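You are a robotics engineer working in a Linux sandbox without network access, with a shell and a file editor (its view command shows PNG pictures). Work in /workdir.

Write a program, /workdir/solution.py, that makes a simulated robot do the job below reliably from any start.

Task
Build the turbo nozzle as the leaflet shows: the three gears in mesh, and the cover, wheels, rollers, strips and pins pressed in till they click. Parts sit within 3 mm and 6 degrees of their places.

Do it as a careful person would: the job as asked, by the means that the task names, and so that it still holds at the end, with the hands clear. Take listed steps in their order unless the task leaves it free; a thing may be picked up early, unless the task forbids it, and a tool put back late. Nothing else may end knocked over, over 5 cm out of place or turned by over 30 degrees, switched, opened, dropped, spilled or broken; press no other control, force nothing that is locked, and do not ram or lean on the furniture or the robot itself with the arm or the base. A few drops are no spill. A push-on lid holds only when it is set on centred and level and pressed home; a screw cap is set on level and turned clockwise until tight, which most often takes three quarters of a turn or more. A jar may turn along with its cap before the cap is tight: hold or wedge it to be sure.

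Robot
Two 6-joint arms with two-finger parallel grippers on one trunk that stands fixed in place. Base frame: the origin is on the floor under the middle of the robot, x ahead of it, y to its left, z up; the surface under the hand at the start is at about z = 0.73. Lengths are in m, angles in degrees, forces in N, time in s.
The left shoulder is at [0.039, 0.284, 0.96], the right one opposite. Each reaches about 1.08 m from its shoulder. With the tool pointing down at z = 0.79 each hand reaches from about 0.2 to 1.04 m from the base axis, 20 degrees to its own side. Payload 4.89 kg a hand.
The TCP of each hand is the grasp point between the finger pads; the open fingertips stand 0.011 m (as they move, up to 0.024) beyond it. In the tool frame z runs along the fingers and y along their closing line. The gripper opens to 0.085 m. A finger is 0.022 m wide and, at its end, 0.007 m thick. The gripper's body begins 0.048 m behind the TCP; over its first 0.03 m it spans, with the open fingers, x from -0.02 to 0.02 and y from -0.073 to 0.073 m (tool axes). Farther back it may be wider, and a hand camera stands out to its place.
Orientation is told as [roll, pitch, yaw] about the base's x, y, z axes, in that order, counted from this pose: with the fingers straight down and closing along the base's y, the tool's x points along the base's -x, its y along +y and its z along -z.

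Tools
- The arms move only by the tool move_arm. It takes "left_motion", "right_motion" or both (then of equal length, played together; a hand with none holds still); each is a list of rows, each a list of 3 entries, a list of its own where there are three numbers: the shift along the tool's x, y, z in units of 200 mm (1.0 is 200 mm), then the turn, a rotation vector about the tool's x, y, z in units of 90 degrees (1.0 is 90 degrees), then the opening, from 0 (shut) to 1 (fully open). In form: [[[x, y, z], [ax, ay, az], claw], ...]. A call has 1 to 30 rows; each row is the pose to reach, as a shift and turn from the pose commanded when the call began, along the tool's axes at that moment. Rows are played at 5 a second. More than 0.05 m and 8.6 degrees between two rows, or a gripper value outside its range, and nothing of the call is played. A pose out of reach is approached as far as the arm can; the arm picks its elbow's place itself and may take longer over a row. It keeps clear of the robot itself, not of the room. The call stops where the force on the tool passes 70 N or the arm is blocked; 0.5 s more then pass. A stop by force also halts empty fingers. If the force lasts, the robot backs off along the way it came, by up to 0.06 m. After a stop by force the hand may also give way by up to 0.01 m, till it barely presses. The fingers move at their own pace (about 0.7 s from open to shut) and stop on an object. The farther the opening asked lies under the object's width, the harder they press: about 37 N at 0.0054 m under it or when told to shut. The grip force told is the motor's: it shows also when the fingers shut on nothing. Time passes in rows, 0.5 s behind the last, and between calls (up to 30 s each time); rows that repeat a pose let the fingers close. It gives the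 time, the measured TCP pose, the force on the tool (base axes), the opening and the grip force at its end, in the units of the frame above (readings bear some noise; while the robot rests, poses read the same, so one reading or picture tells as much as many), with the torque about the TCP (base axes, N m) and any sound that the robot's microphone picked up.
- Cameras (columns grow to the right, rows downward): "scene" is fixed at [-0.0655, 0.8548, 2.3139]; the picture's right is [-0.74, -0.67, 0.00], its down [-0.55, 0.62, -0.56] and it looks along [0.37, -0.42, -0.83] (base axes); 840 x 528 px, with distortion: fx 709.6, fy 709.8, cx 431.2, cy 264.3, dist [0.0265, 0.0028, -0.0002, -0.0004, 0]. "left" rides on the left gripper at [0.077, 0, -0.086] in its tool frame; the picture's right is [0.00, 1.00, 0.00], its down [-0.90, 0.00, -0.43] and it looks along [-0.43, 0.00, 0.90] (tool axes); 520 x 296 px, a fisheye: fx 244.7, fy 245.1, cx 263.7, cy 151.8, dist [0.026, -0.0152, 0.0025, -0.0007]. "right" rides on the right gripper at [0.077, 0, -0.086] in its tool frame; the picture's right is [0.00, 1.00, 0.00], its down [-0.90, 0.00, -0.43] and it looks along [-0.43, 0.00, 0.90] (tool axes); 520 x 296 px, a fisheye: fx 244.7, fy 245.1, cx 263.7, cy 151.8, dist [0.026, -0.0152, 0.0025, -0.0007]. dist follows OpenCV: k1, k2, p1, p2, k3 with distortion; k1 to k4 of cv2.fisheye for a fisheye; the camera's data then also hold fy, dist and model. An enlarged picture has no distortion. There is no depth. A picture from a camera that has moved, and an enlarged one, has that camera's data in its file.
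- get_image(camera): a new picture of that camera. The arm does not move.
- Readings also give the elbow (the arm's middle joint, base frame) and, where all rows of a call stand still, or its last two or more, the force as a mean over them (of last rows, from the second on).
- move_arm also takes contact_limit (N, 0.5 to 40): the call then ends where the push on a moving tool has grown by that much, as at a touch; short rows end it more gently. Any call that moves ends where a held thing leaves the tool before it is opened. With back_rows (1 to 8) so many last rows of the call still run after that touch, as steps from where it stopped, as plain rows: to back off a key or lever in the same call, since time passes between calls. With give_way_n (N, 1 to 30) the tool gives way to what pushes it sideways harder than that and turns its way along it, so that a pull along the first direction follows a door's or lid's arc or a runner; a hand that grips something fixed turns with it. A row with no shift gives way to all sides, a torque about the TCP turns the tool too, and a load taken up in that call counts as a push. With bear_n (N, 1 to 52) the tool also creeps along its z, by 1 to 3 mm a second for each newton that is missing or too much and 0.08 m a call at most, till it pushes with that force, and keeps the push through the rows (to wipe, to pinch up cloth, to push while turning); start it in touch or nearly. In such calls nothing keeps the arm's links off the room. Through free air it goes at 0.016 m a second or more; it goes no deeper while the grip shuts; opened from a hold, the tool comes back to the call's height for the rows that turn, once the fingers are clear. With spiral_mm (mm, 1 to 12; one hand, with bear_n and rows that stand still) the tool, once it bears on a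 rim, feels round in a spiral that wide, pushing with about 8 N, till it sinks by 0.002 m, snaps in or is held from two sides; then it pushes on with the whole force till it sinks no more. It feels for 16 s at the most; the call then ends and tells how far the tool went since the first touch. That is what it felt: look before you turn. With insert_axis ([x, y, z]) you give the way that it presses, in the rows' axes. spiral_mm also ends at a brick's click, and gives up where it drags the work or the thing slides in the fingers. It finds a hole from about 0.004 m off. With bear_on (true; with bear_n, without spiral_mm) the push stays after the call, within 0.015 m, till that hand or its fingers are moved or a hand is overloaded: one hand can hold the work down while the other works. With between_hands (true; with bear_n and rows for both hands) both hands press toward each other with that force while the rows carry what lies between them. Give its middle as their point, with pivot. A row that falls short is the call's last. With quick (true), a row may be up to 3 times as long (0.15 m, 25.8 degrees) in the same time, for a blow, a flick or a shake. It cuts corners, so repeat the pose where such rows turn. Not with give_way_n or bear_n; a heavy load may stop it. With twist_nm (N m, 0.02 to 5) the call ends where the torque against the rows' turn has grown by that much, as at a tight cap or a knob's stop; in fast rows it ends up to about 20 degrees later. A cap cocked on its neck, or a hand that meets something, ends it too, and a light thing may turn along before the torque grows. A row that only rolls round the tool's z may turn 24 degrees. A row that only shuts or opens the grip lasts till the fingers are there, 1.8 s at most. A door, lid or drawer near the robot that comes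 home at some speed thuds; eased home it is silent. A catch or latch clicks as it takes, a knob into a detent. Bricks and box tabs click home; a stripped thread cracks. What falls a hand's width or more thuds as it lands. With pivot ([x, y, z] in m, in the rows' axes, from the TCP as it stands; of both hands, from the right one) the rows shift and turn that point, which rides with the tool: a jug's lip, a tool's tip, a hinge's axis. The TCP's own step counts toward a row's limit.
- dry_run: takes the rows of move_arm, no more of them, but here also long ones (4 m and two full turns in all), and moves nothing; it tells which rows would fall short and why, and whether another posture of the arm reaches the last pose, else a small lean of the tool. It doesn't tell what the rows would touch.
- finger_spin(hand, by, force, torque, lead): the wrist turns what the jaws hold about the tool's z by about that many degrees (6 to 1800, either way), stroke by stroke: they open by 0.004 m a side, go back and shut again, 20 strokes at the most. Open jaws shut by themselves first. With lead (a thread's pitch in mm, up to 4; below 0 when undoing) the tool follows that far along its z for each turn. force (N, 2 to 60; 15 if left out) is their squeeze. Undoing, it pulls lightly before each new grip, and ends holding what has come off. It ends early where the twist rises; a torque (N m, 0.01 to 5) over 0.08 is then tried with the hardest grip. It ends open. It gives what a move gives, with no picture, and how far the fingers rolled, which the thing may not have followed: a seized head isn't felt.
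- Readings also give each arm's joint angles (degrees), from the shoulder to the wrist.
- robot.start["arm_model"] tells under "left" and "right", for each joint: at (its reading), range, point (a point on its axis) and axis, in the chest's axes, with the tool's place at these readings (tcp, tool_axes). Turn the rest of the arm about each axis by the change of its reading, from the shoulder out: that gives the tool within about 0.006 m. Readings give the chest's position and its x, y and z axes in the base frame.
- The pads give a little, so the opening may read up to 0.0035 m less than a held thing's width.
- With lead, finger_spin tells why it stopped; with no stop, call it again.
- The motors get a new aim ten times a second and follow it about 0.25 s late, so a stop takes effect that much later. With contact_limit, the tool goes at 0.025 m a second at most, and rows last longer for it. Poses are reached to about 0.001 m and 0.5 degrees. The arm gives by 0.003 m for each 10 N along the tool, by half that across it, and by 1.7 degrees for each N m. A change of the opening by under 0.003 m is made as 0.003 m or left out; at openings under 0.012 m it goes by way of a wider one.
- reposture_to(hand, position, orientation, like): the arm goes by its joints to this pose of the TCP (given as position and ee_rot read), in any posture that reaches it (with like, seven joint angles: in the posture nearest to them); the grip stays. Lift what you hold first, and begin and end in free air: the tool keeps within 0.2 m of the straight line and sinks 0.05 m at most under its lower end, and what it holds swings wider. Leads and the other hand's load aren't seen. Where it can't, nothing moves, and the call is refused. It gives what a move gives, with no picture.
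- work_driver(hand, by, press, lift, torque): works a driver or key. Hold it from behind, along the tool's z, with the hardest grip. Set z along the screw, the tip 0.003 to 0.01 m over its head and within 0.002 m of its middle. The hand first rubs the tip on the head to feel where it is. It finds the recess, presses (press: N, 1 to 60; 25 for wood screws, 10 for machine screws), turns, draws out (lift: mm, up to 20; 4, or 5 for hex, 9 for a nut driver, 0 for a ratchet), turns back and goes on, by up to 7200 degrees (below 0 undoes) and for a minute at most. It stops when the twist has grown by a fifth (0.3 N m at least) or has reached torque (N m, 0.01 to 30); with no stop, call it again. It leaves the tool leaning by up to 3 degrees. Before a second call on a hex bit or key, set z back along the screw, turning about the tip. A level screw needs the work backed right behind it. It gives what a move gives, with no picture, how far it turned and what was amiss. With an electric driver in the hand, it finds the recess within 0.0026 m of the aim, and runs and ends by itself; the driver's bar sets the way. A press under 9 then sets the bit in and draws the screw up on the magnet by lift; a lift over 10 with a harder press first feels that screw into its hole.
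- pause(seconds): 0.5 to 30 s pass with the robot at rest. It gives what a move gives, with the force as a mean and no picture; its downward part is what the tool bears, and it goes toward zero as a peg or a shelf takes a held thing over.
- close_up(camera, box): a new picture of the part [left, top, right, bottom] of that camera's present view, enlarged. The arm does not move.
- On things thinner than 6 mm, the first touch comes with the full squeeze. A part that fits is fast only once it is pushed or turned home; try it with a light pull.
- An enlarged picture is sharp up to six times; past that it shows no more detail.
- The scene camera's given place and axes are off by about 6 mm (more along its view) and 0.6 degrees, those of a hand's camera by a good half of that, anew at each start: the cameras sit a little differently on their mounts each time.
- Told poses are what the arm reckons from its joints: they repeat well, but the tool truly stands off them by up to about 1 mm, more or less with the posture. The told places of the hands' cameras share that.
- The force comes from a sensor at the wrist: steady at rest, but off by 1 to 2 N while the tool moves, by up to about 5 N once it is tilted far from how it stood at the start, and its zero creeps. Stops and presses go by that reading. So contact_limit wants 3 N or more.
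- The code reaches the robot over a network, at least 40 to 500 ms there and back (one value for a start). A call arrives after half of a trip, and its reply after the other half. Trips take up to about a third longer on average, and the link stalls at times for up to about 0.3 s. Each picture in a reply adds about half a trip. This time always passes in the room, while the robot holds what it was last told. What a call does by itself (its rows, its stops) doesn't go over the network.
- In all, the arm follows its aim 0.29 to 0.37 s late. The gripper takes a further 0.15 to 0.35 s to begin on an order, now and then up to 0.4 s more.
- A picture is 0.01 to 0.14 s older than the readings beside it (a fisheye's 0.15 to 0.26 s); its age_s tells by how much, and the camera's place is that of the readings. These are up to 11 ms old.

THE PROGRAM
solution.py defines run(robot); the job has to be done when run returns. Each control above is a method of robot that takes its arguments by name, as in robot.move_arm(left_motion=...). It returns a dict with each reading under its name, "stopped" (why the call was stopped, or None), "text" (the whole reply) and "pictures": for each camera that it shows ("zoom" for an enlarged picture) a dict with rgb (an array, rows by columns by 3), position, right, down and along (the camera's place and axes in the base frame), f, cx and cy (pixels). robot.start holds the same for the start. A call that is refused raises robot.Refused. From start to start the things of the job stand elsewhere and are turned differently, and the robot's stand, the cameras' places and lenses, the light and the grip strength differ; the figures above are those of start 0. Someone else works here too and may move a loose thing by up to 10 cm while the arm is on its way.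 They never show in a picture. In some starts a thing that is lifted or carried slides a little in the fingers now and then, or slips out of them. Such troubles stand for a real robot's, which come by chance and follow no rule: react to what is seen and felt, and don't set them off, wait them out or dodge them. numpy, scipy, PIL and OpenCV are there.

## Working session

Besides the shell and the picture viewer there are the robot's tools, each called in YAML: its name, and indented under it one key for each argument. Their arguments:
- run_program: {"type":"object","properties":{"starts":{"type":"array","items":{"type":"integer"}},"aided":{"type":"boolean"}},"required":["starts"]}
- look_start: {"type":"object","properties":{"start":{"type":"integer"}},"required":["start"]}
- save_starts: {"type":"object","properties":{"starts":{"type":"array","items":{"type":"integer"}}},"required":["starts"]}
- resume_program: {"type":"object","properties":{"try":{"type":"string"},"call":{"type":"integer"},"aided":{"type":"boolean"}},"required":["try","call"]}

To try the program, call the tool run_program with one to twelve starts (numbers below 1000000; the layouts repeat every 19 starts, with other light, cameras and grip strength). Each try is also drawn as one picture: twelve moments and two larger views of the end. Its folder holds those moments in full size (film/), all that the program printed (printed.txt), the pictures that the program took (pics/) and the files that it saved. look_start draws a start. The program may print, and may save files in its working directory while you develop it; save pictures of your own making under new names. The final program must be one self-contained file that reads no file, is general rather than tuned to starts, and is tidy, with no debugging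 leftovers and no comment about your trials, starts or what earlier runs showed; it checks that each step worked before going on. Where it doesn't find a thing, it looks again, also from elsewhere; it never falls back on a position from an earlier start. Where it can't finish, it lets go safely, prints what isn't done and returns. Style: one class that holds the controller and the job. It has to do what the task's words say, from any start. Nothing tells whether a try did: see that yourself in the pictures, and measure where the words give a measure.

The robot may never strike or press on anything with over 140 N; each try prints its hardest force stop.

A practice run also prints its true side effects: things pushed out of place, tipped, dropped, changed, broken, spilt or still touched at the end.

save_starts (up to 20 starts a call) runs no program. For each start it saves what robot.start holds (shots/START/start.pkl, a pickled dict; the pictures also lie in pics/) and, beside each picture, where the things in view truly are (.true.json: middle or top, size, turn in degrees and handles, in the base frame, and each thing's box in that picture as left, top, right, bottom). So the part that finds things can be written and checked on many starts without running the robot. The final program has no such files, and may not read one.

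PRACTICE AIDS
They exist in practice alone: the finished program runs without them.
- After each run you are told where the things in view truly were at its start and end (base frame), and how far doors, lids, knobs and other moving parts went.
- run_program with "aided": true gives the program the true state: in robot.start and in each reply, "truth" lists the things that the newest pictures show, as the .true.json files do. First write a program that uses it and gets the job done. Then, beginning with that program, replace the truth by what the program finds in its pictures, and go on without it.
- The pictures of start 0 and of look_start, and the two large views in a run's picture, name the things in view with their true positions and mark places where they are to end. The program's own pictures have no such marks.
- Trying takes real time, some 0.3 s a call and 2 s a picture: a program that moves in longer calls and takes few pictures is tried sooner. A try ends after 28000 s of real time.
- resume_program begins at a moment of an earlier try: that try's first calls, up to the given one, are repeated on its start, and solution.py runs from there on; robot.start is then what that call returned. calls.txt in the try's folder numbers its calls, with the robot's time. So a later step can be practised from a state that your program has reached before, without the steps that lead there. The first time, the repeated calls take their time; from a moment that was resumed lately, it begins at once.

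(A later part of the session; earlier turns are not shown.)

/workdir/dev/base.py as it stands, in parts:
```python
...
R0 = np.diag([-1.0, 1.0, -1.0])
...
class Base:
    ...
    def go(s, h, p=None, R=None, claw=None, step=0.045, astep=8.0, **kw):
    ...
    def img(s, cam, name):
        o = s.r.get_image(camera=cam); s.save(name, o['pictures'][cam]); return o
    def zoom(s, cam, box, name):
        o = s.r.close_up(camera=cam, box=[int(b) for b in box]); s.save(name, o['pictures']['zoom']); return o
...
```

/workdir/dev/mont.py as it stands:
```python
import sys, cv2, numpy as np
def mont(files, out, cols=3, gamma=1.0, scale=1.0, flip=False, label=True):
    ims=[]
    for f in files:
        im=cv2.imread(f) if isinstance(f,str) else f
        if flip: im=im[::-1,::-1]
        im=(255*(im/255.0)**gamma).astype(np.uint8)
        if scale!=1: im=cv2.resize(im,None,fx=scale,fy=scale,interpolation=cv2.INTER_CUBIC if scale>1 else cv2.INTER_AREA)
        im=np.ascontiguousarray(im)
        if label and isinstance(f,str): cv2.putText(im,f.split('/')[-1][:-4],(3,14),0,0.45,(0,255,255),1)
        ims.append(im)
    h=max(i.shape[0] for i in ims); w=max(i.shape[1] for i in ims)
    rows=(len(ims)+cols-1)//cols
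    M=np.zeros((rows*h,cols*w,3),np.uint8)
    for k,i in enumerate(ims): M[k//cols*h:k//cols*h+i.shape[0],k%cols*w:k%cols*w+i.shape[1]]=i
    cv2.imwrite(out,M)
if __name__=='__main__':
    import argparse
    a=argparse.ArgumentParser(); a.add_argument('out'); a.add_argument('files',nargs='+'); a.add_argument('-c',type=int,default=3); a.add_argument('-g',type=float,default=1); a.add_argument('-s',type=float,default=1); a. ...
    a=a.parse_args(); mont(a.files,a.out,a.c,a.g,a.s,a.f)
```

View /workdir/pics/a.png

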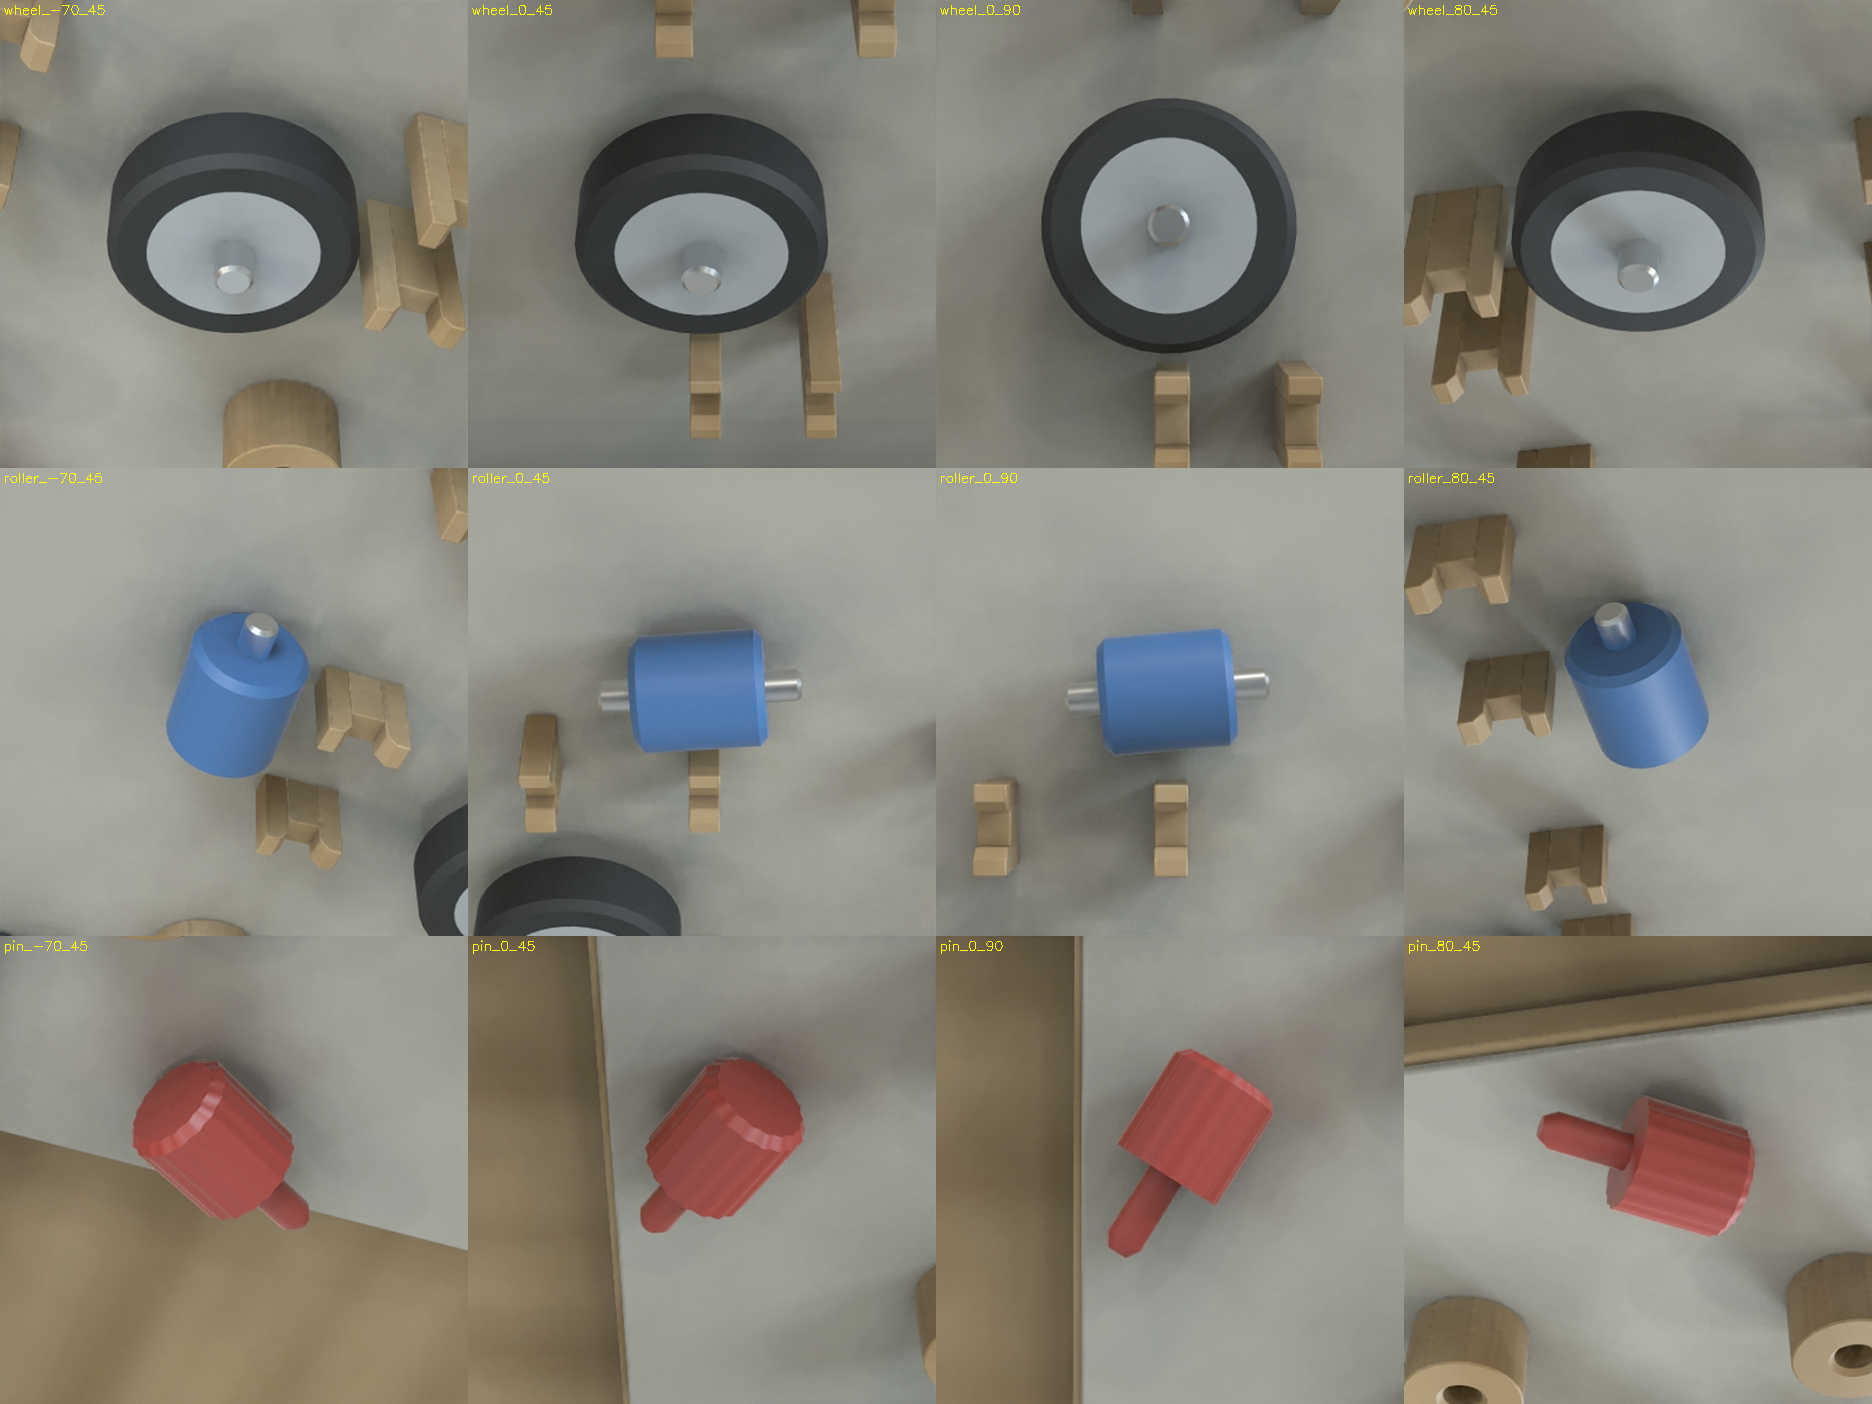

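View /workdir/pics/b.png

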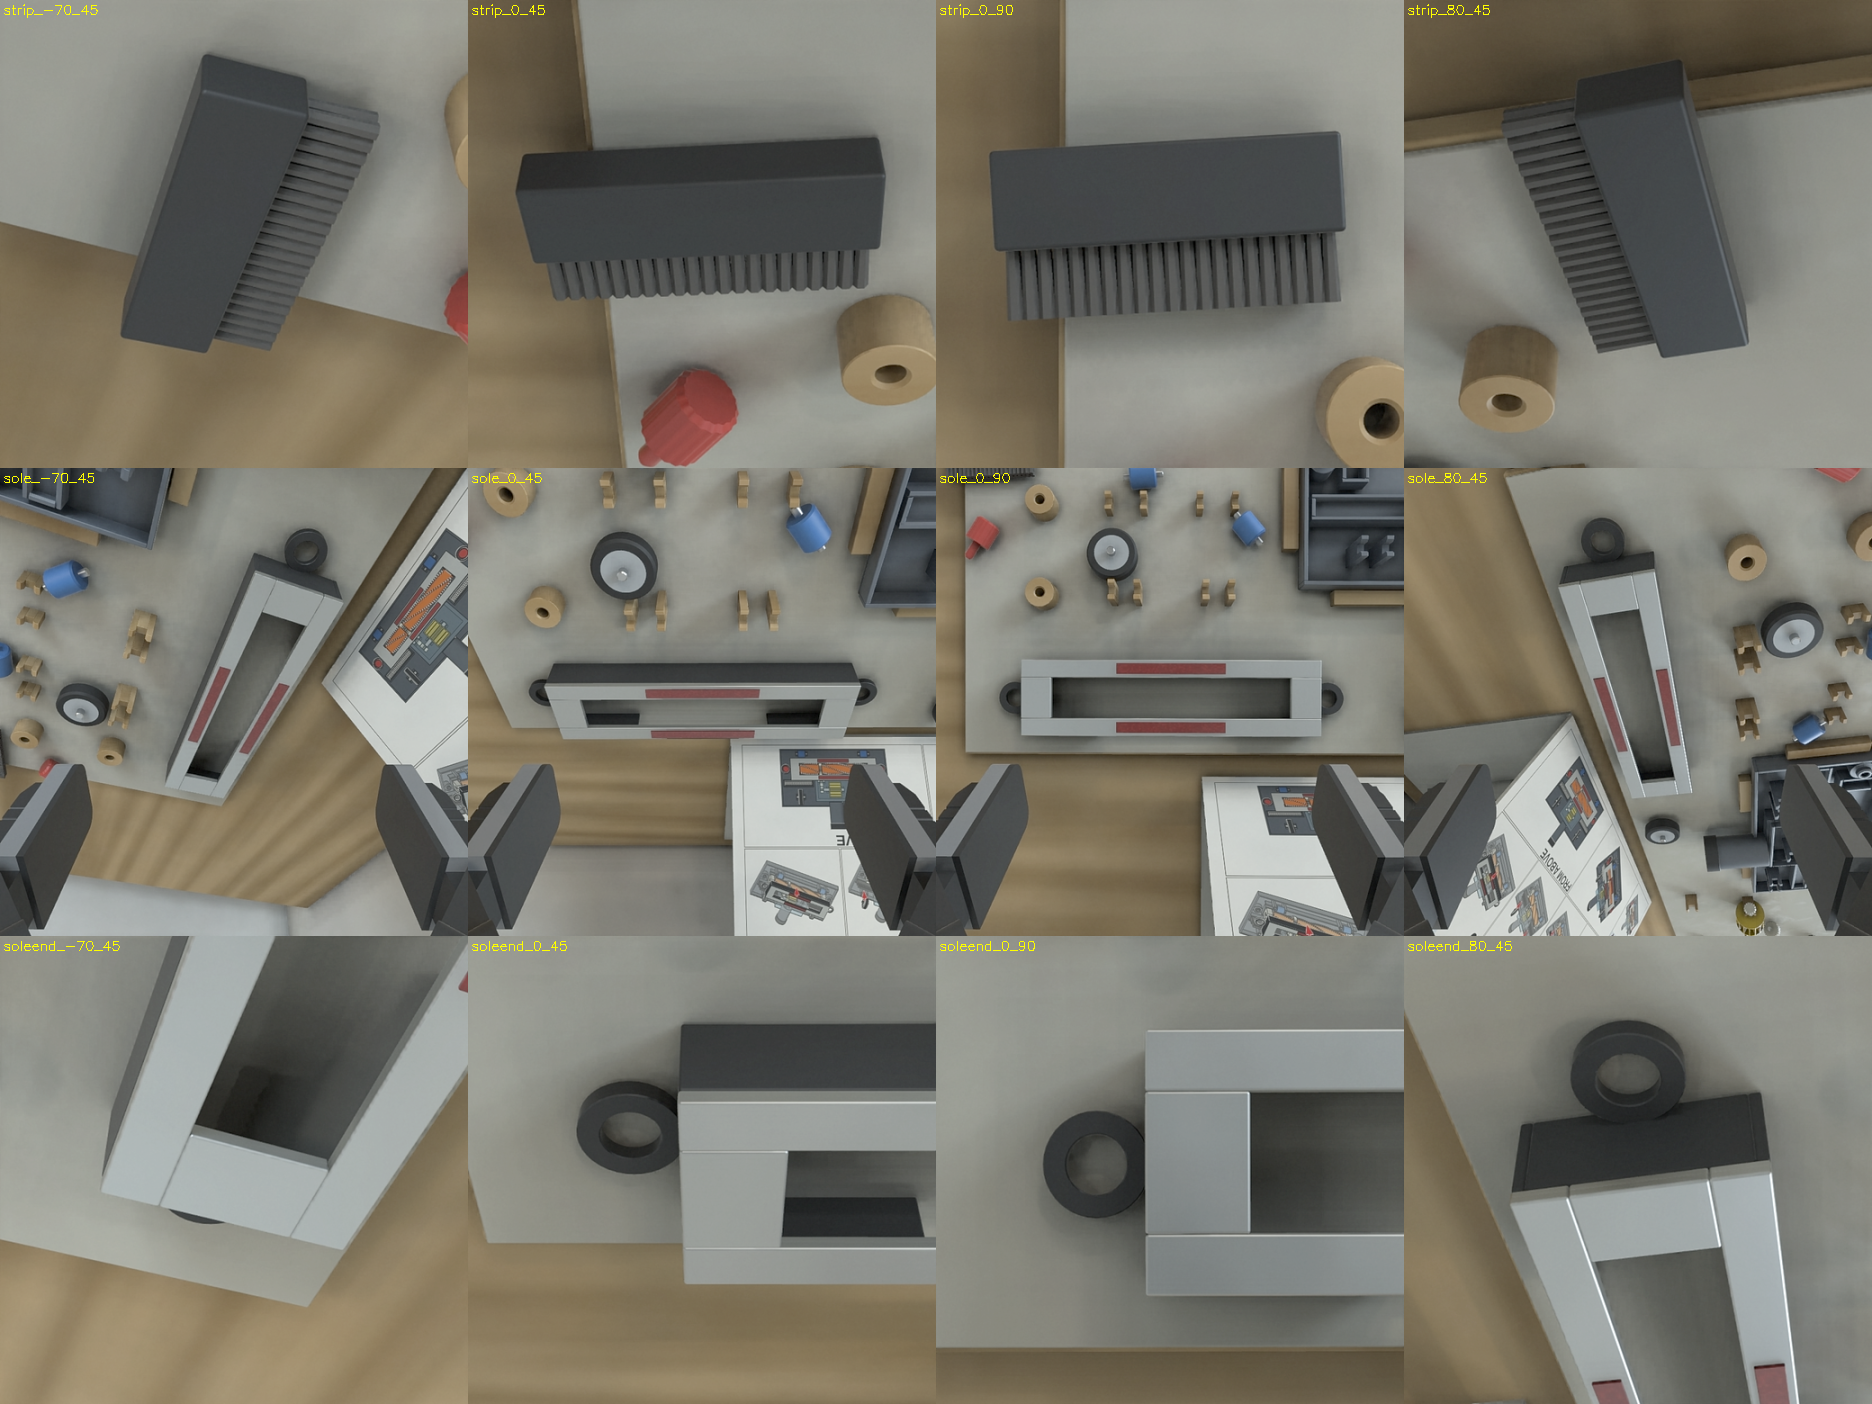

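View /workdir/pics/c.png

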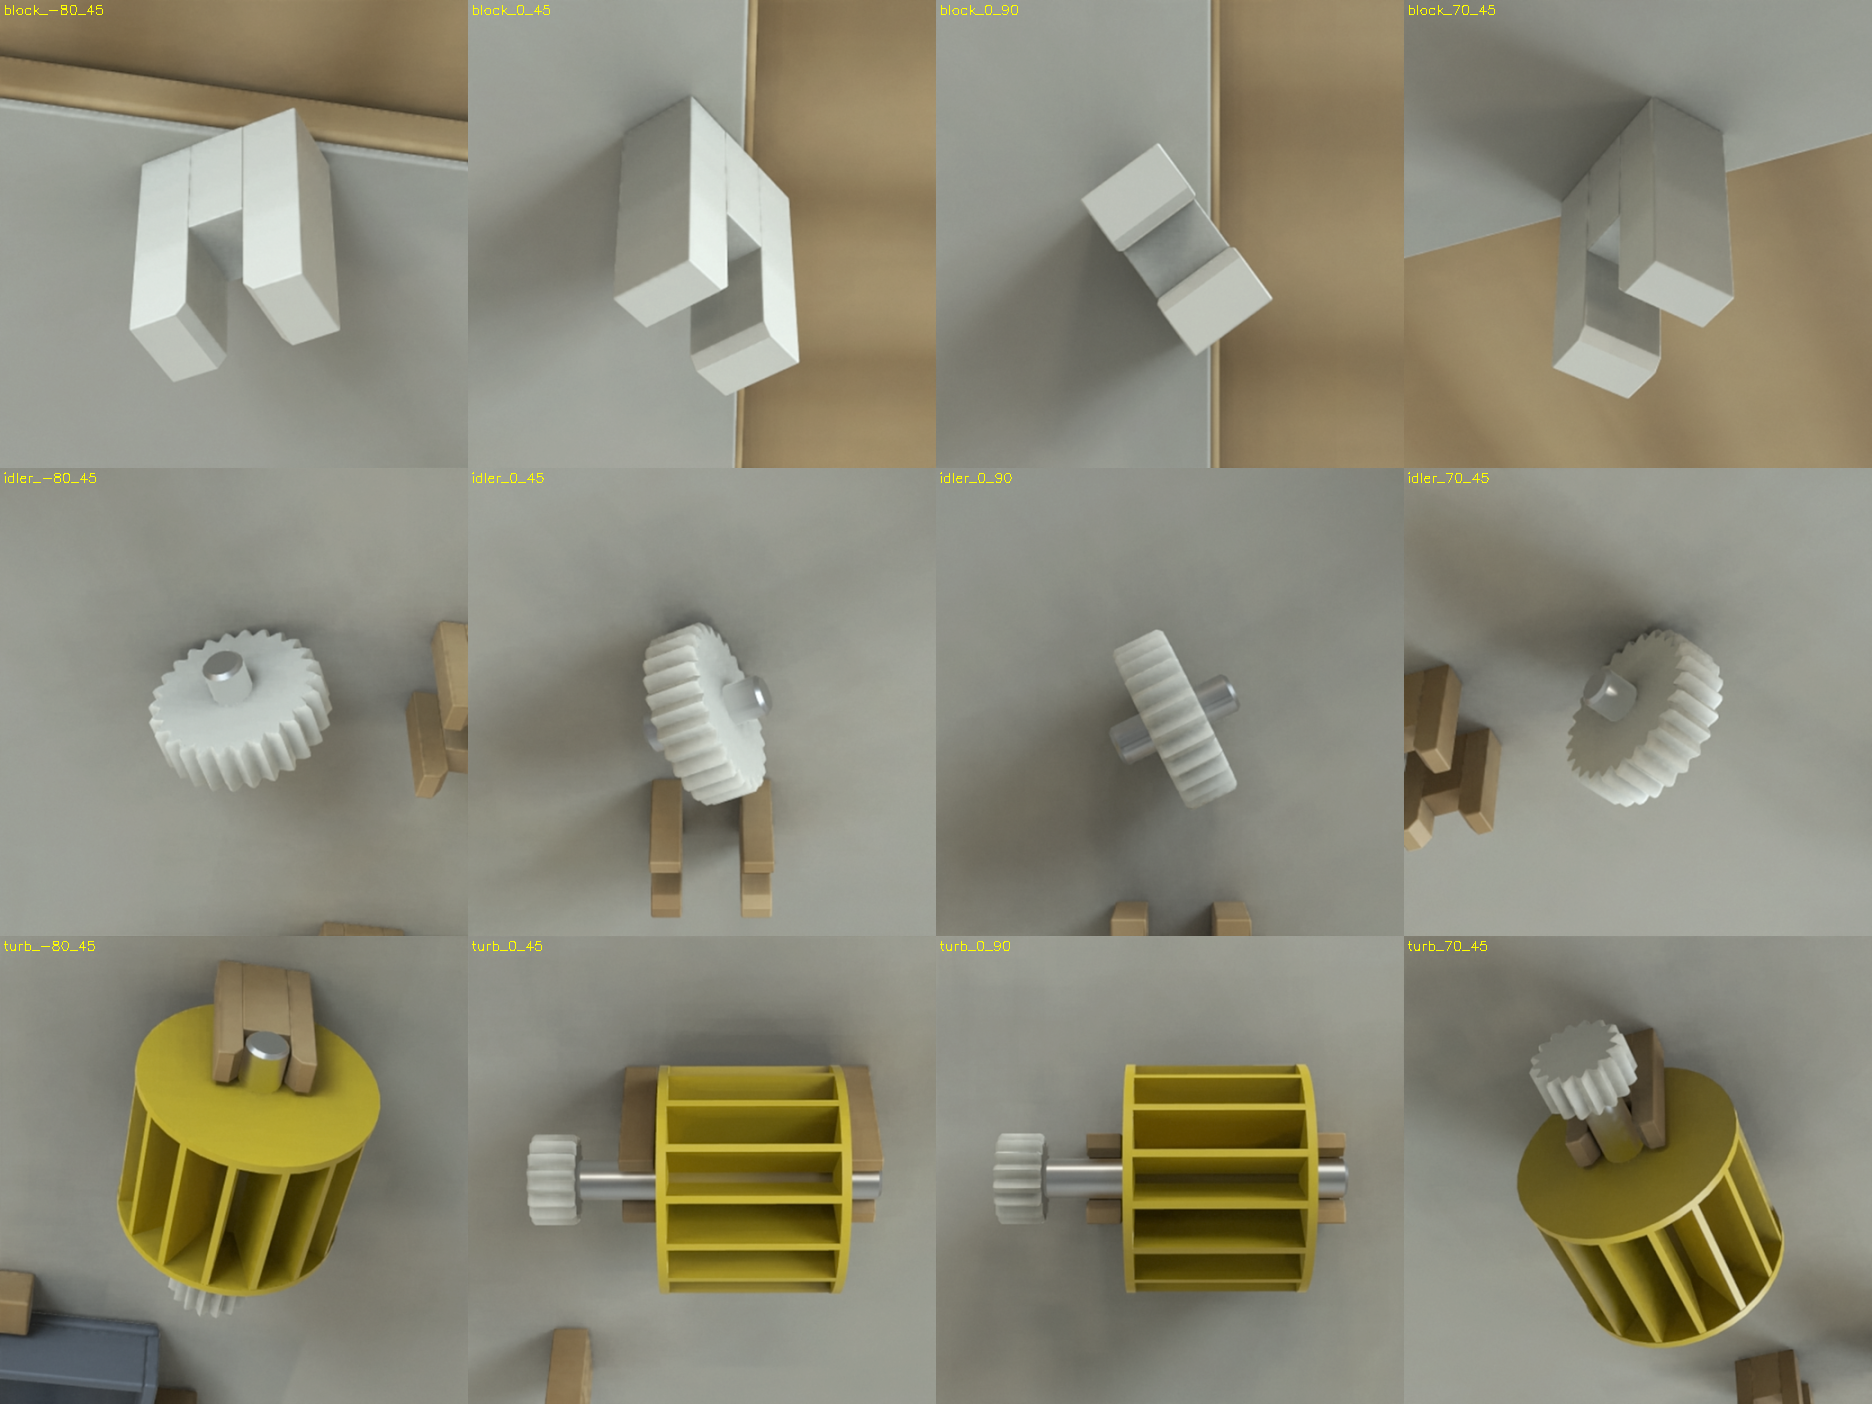

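View /workdir/pics/d.png

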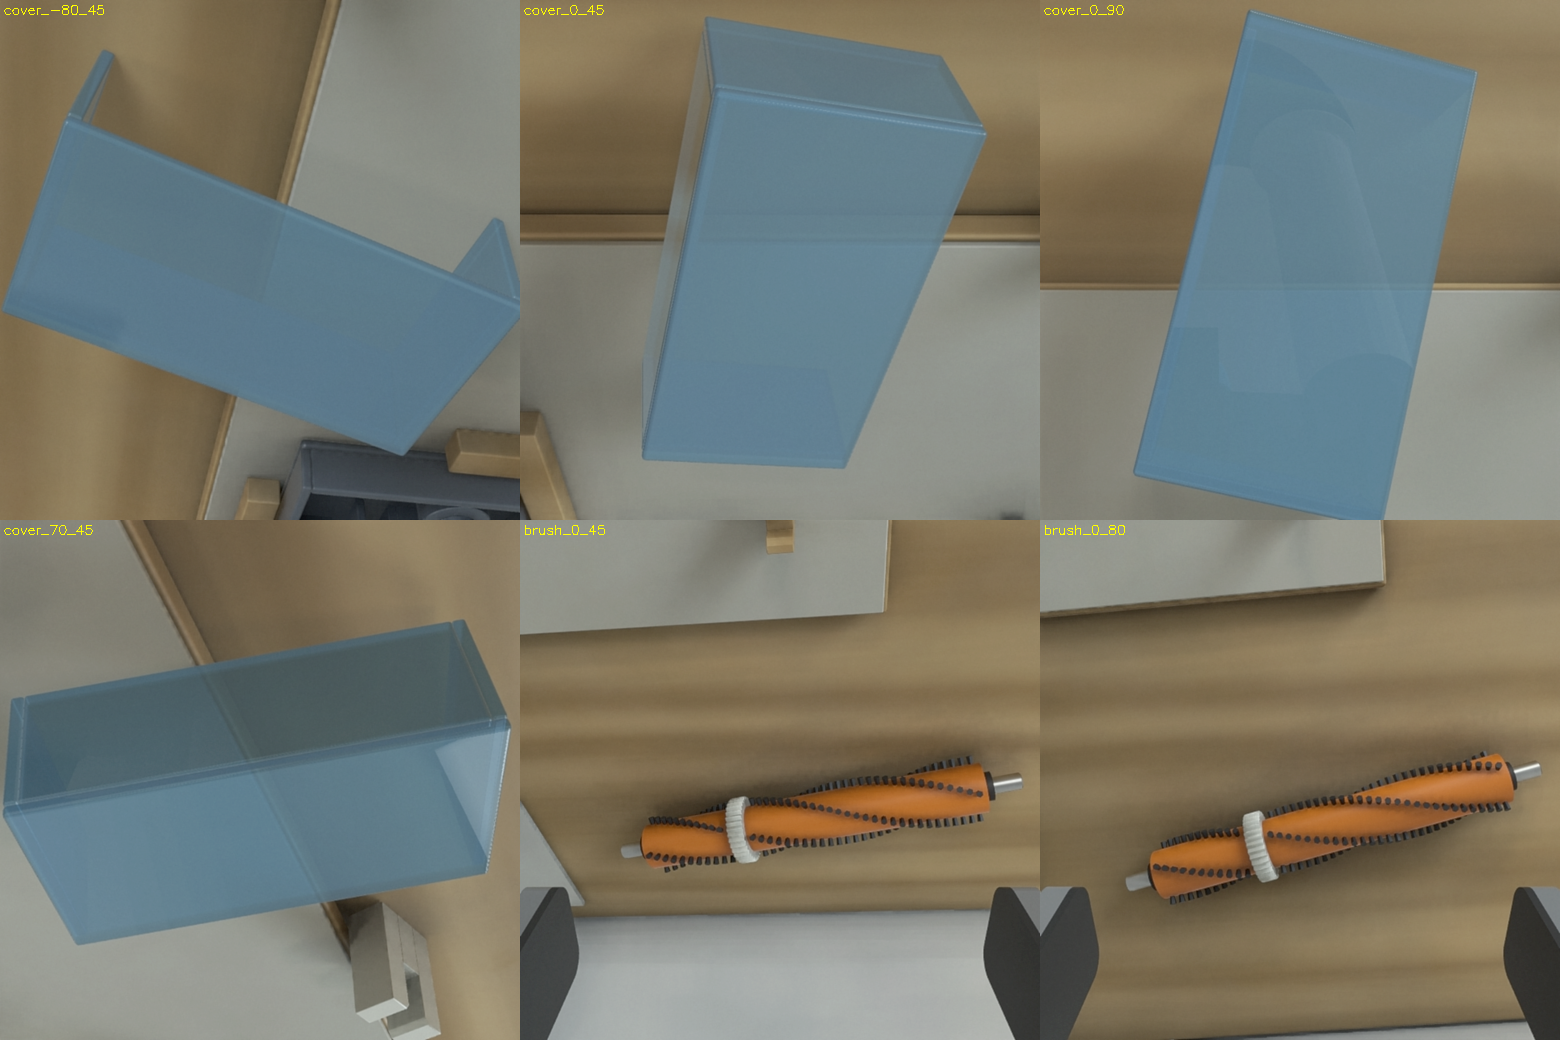

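```bash
cd /workdir; python3 - <<'EOF'
import sys; sys.path.insert(0,'dev')
from mont import mont
mont([f'shots/{s}/pics/000_scene.png' for s in range(12)],'pics/a.png',cols=3,scale=0.7)
mont([f'shots/{s}/pics/000_left.png' for s in range(19)],'pics/b.png',cols=4,scale=0.9)
EOF
ls -la --time-style=full-iso runs/006_start0 | head -20
```

```text
total 12552
drwxr-xr-x 4 agent agent    4096 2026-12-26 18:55:20.007959740 +0000 .
drwxr-xr-x 7 agent agent    4096 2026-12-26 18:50:55.163948569 +0000 ..
-rw-r--r-- 1 agent agent     199 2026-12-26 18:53:47.727470184 +0000 block_-80_45.json
-rw-r--r-- 1 agent agent  252222 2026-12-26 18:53:47.723955847 +0000 block_-80_45.png
-rw-r--r-- 1 agent agent     197 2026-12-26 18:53:33.348437999 +0000 block_0_45.json
-rw-r--r-- 1 agent agent  257767 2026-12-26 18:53:33.343955241 +0000 block_0_45.png
-rw-r--r-- 1 agent agent     192 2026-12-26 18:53:28.915511758 +0000 block_0_90.json
-rw-r--r-- 1 agent agent  255396 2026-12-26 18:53:28.911955054 +0000 block_0_90.png
-rw-r--r-- 1 agent agent     200 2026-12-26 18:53:38.558161115 +0000 block_70_45.json
-rw-r--r-- 1 agent agent  240575 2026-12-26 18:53:38.555955461 +0000 block_70_45.png
-rw-r--r-- 1 agent agent     197 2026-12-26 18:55:05.312795207 +0000 brush_0_45.json
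-rw-r--r-- 1 agent agent  256969 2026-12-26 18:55:05.307959120 +0000 brush_0_45.png
-rw-r--r-- 1 agent agent     199 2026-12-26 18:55:01.883716154 +0000 brush_0_80.json
-rw-r--r-- 1 agent agent  258250 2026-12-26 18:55:01.879958975 +0000 brush_0_80.png
-rw-r--r-- 1 agent agent    1644 1970-01-01 00:00:00.000000000 +0000 calls.txt
-rw-r--r-- 1 agent agent     198 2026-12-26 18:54:56.335109146 +0000 cover_-80_45.json
-rw-r--r-- 1 agent agent  256396 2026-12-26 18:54:56.331958741 +0000 cover_-80_45.png
-rw-r--r-- 1 agent agent     195 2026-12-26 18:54:45.920795217 +0000 cover_0_45.json
-rw-r--r-- 1 agent agent  245110 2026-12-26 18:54:45.915958302 +0000 cover_0_45.png
```

View /workdir/pics/a.png

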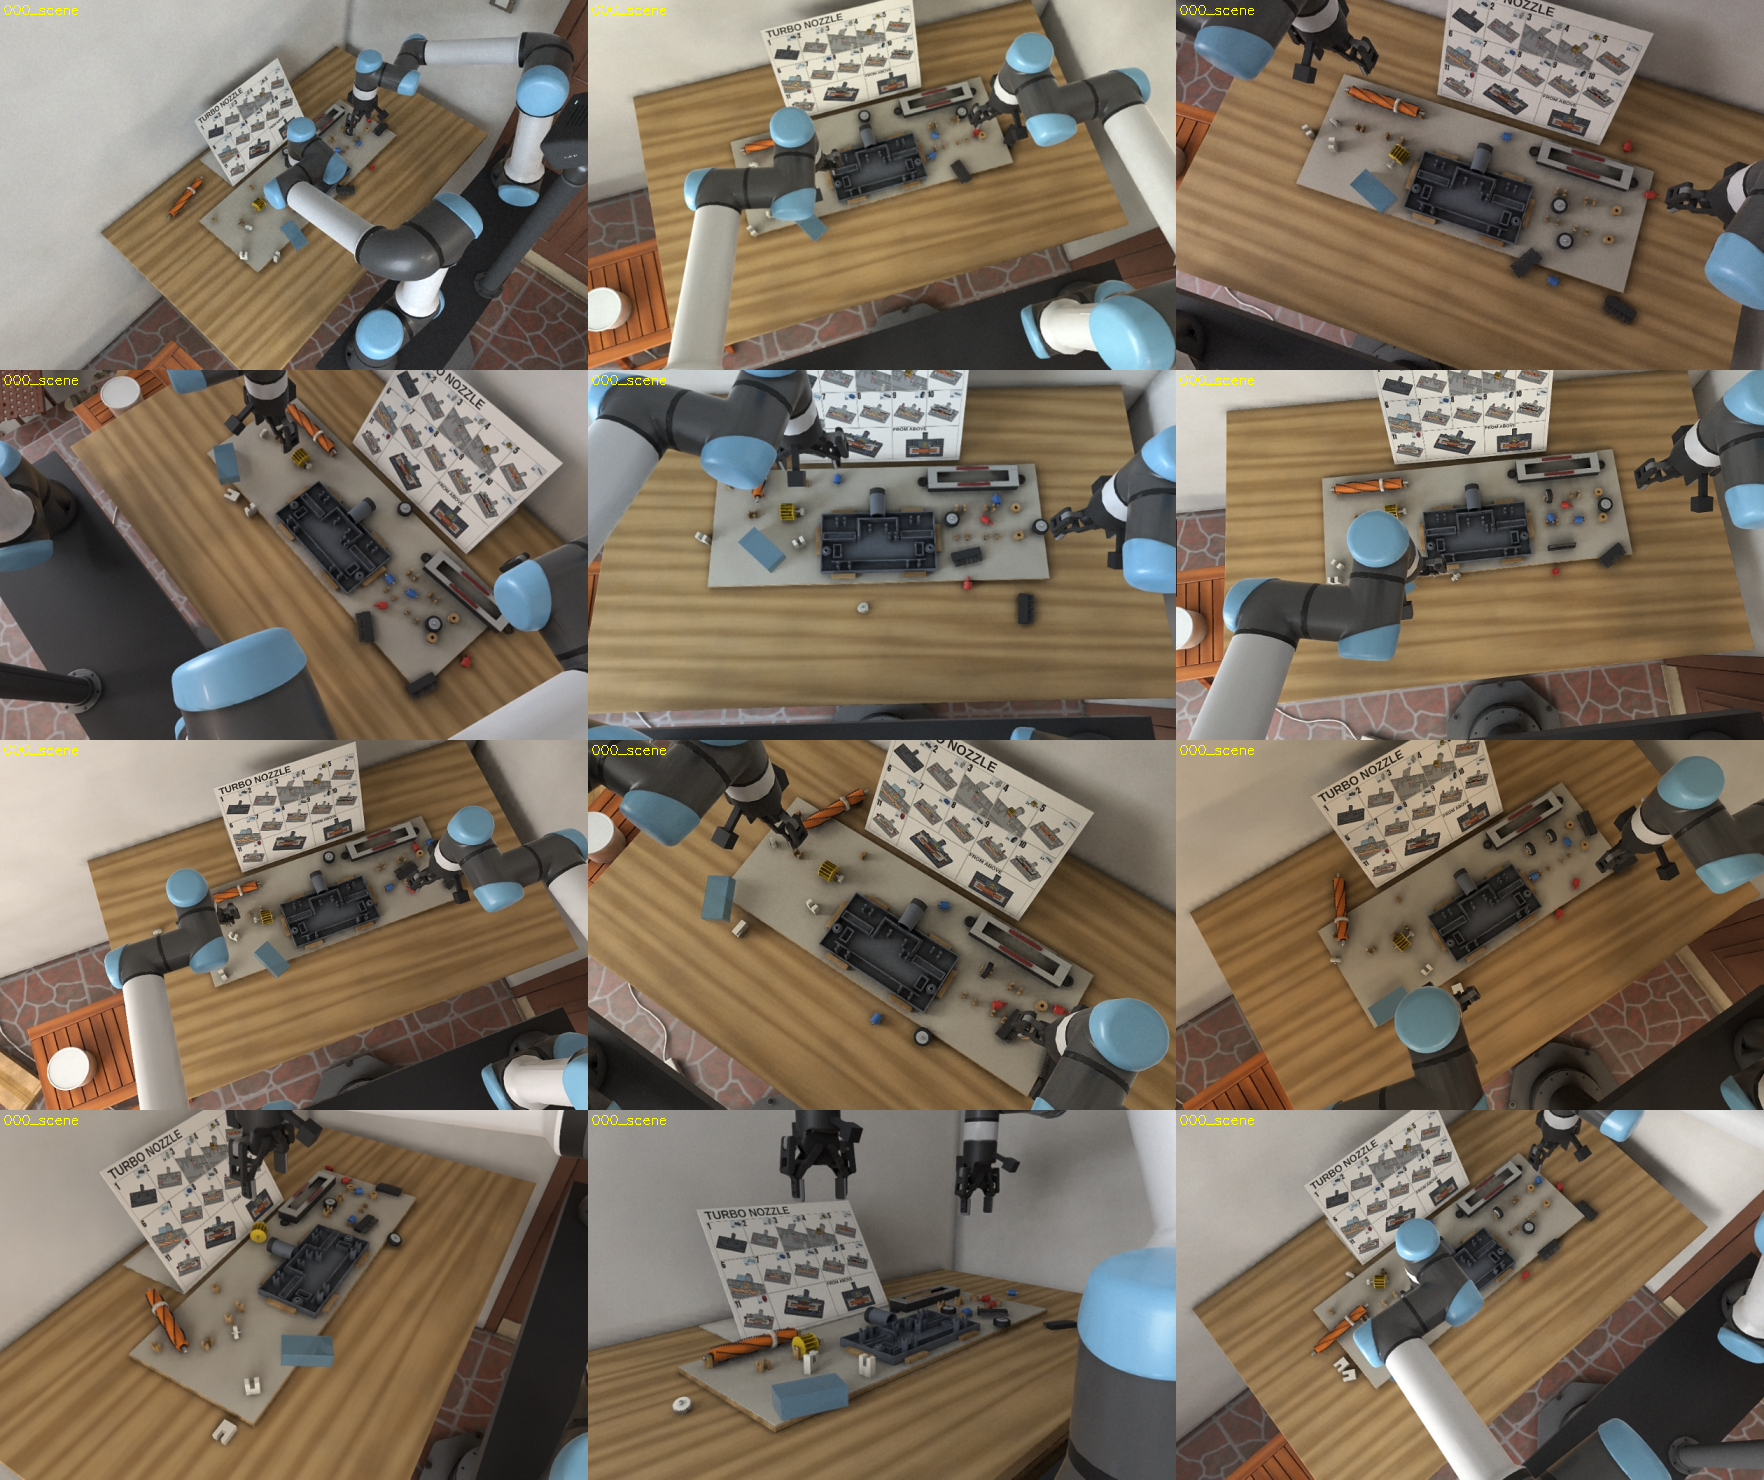

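View /workdir/pics/b.png

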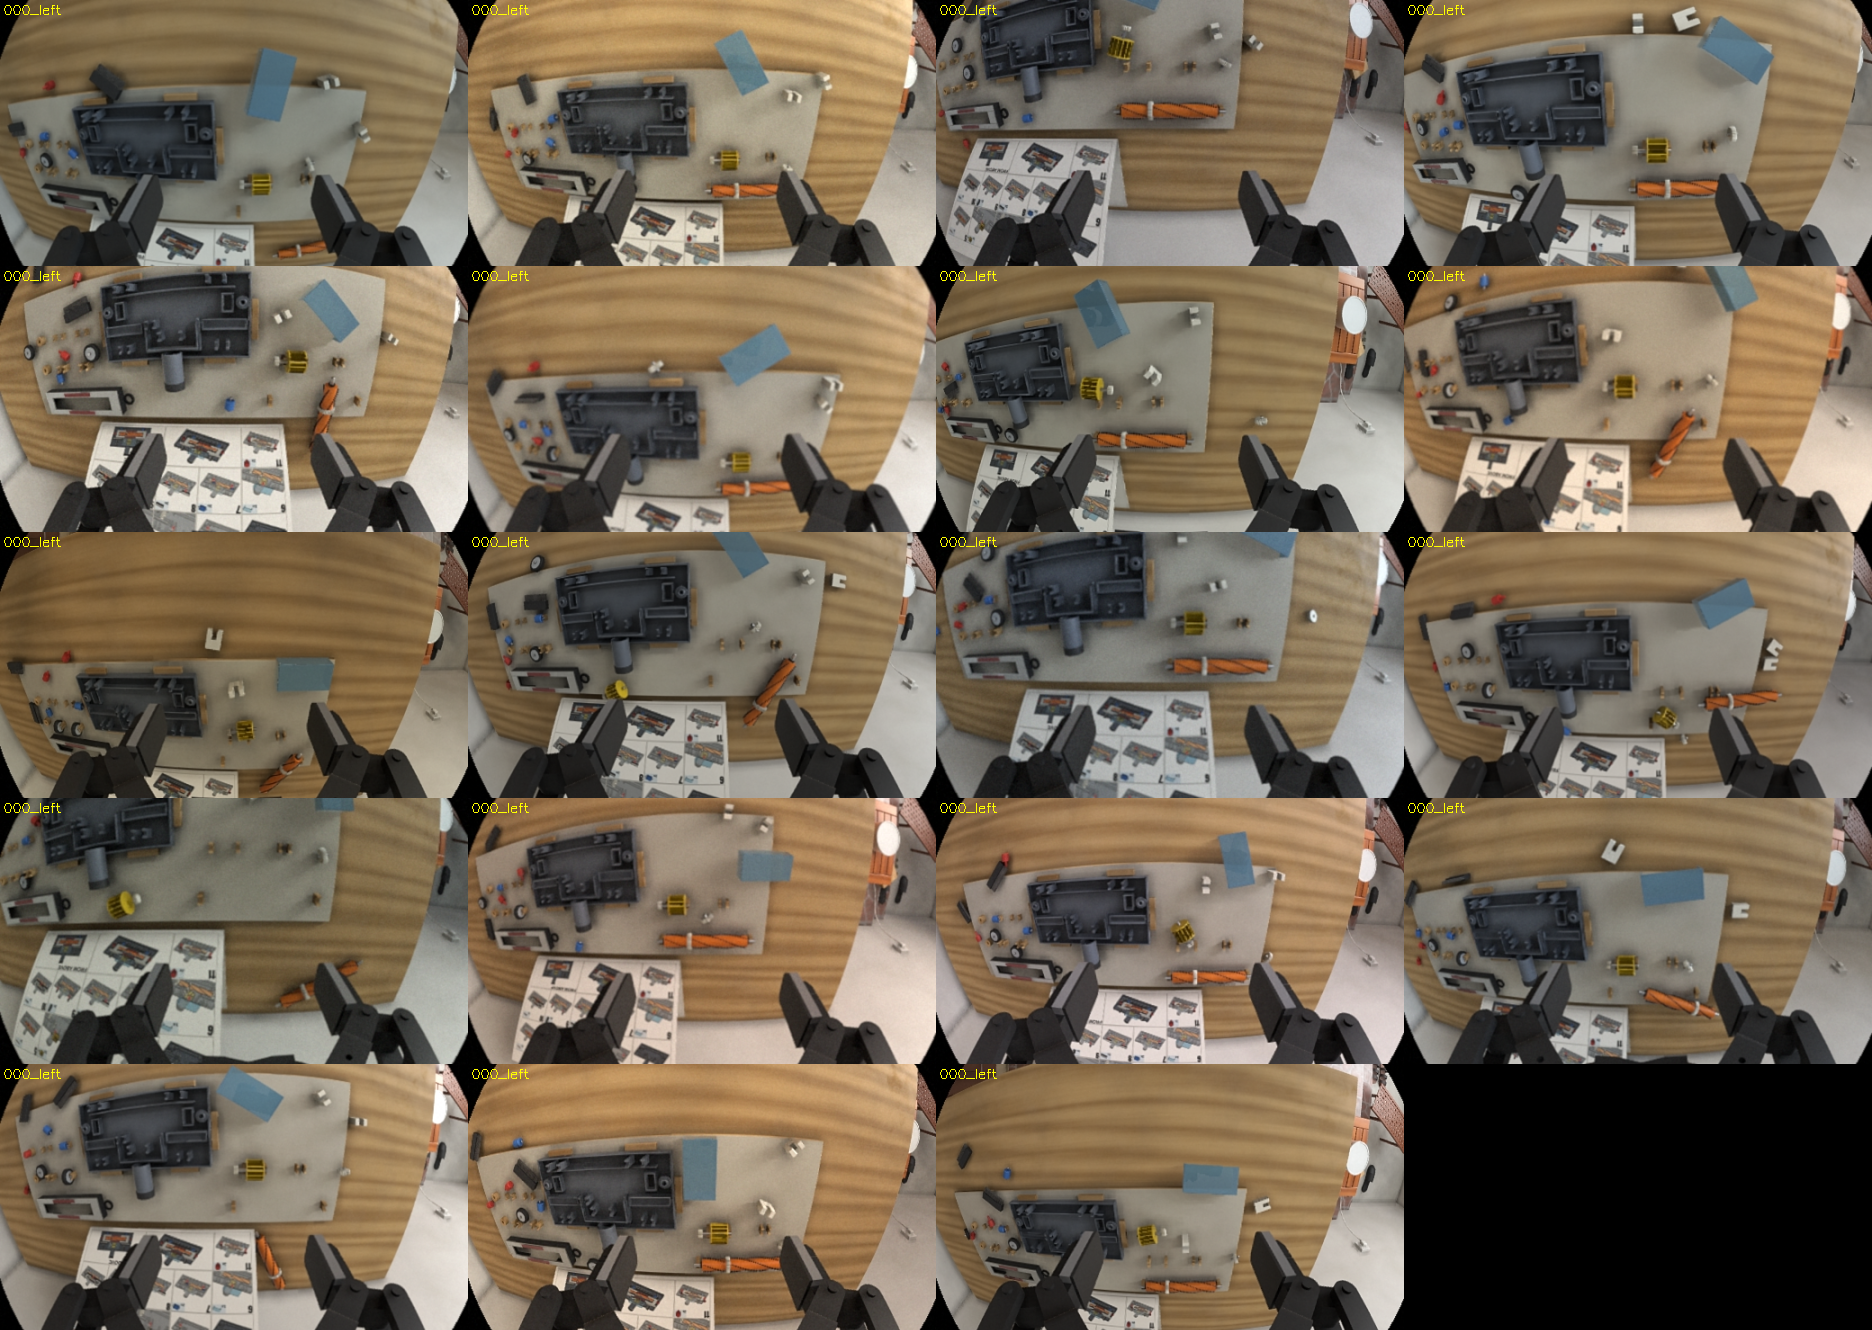

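```bash
cd /workdir; cat dev/base.py > solution.py; cat >> solution.py <<'EOF'
def run(robot):
    import os
    b = Base(robot)
    print('begin', time.time(), os.cpu_count(), os.getcwd())
    t=time.time(); 
    def lap(n):
        nonlocal t
        print(n, round(time.time()-t,2), 'sim', b.last.get('time')); t=time.time()
    b.go('left', [0.40, 0.30, 1.05], R0); lap('move')
    b.go('right', [0.40, -0.30, 1.05], R0); lap('move')
    b.go('left', [0.40, 0.31, 1.05], R0); lap('short move')
    b.last=robot.pause(seconds=10); lap('pause10')
    b.img('left','l_open'); lap('img')
    b.zoom('left',[143,100,383,296],'lz_open'); lap('zoom')
    b.zoom('left',[0,0,520,296],'lz_all'); lap('zoom')
    b.img('scene','s'); lap('scene')
    for c in (0.5,0.25,0.0):
        b.go('left',claw=c); lap('claw'); print(b.last['left_gripper_width'])
        b.zoom('left',[183,130,343,290],'lz_%d'%(c*100)); lap('zoom')
    a=np.random.rand(500,500)
    for i in range(20): a@a
    lap('cpu')
    print(robot.dry_run(left_motion=[[[0,0,0],[0,1,0],1]])['text']); lap('dry')
    print(robot.dry_run(left_motion=[[[0,0,0],[0,-1,0],1],[[0,0,0],[0,-1,0],1],[[-4,0,0],[0,0,0],1]])); lap('dry')
    print('end', time.time())
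EOF
```

```text
(no output)
```

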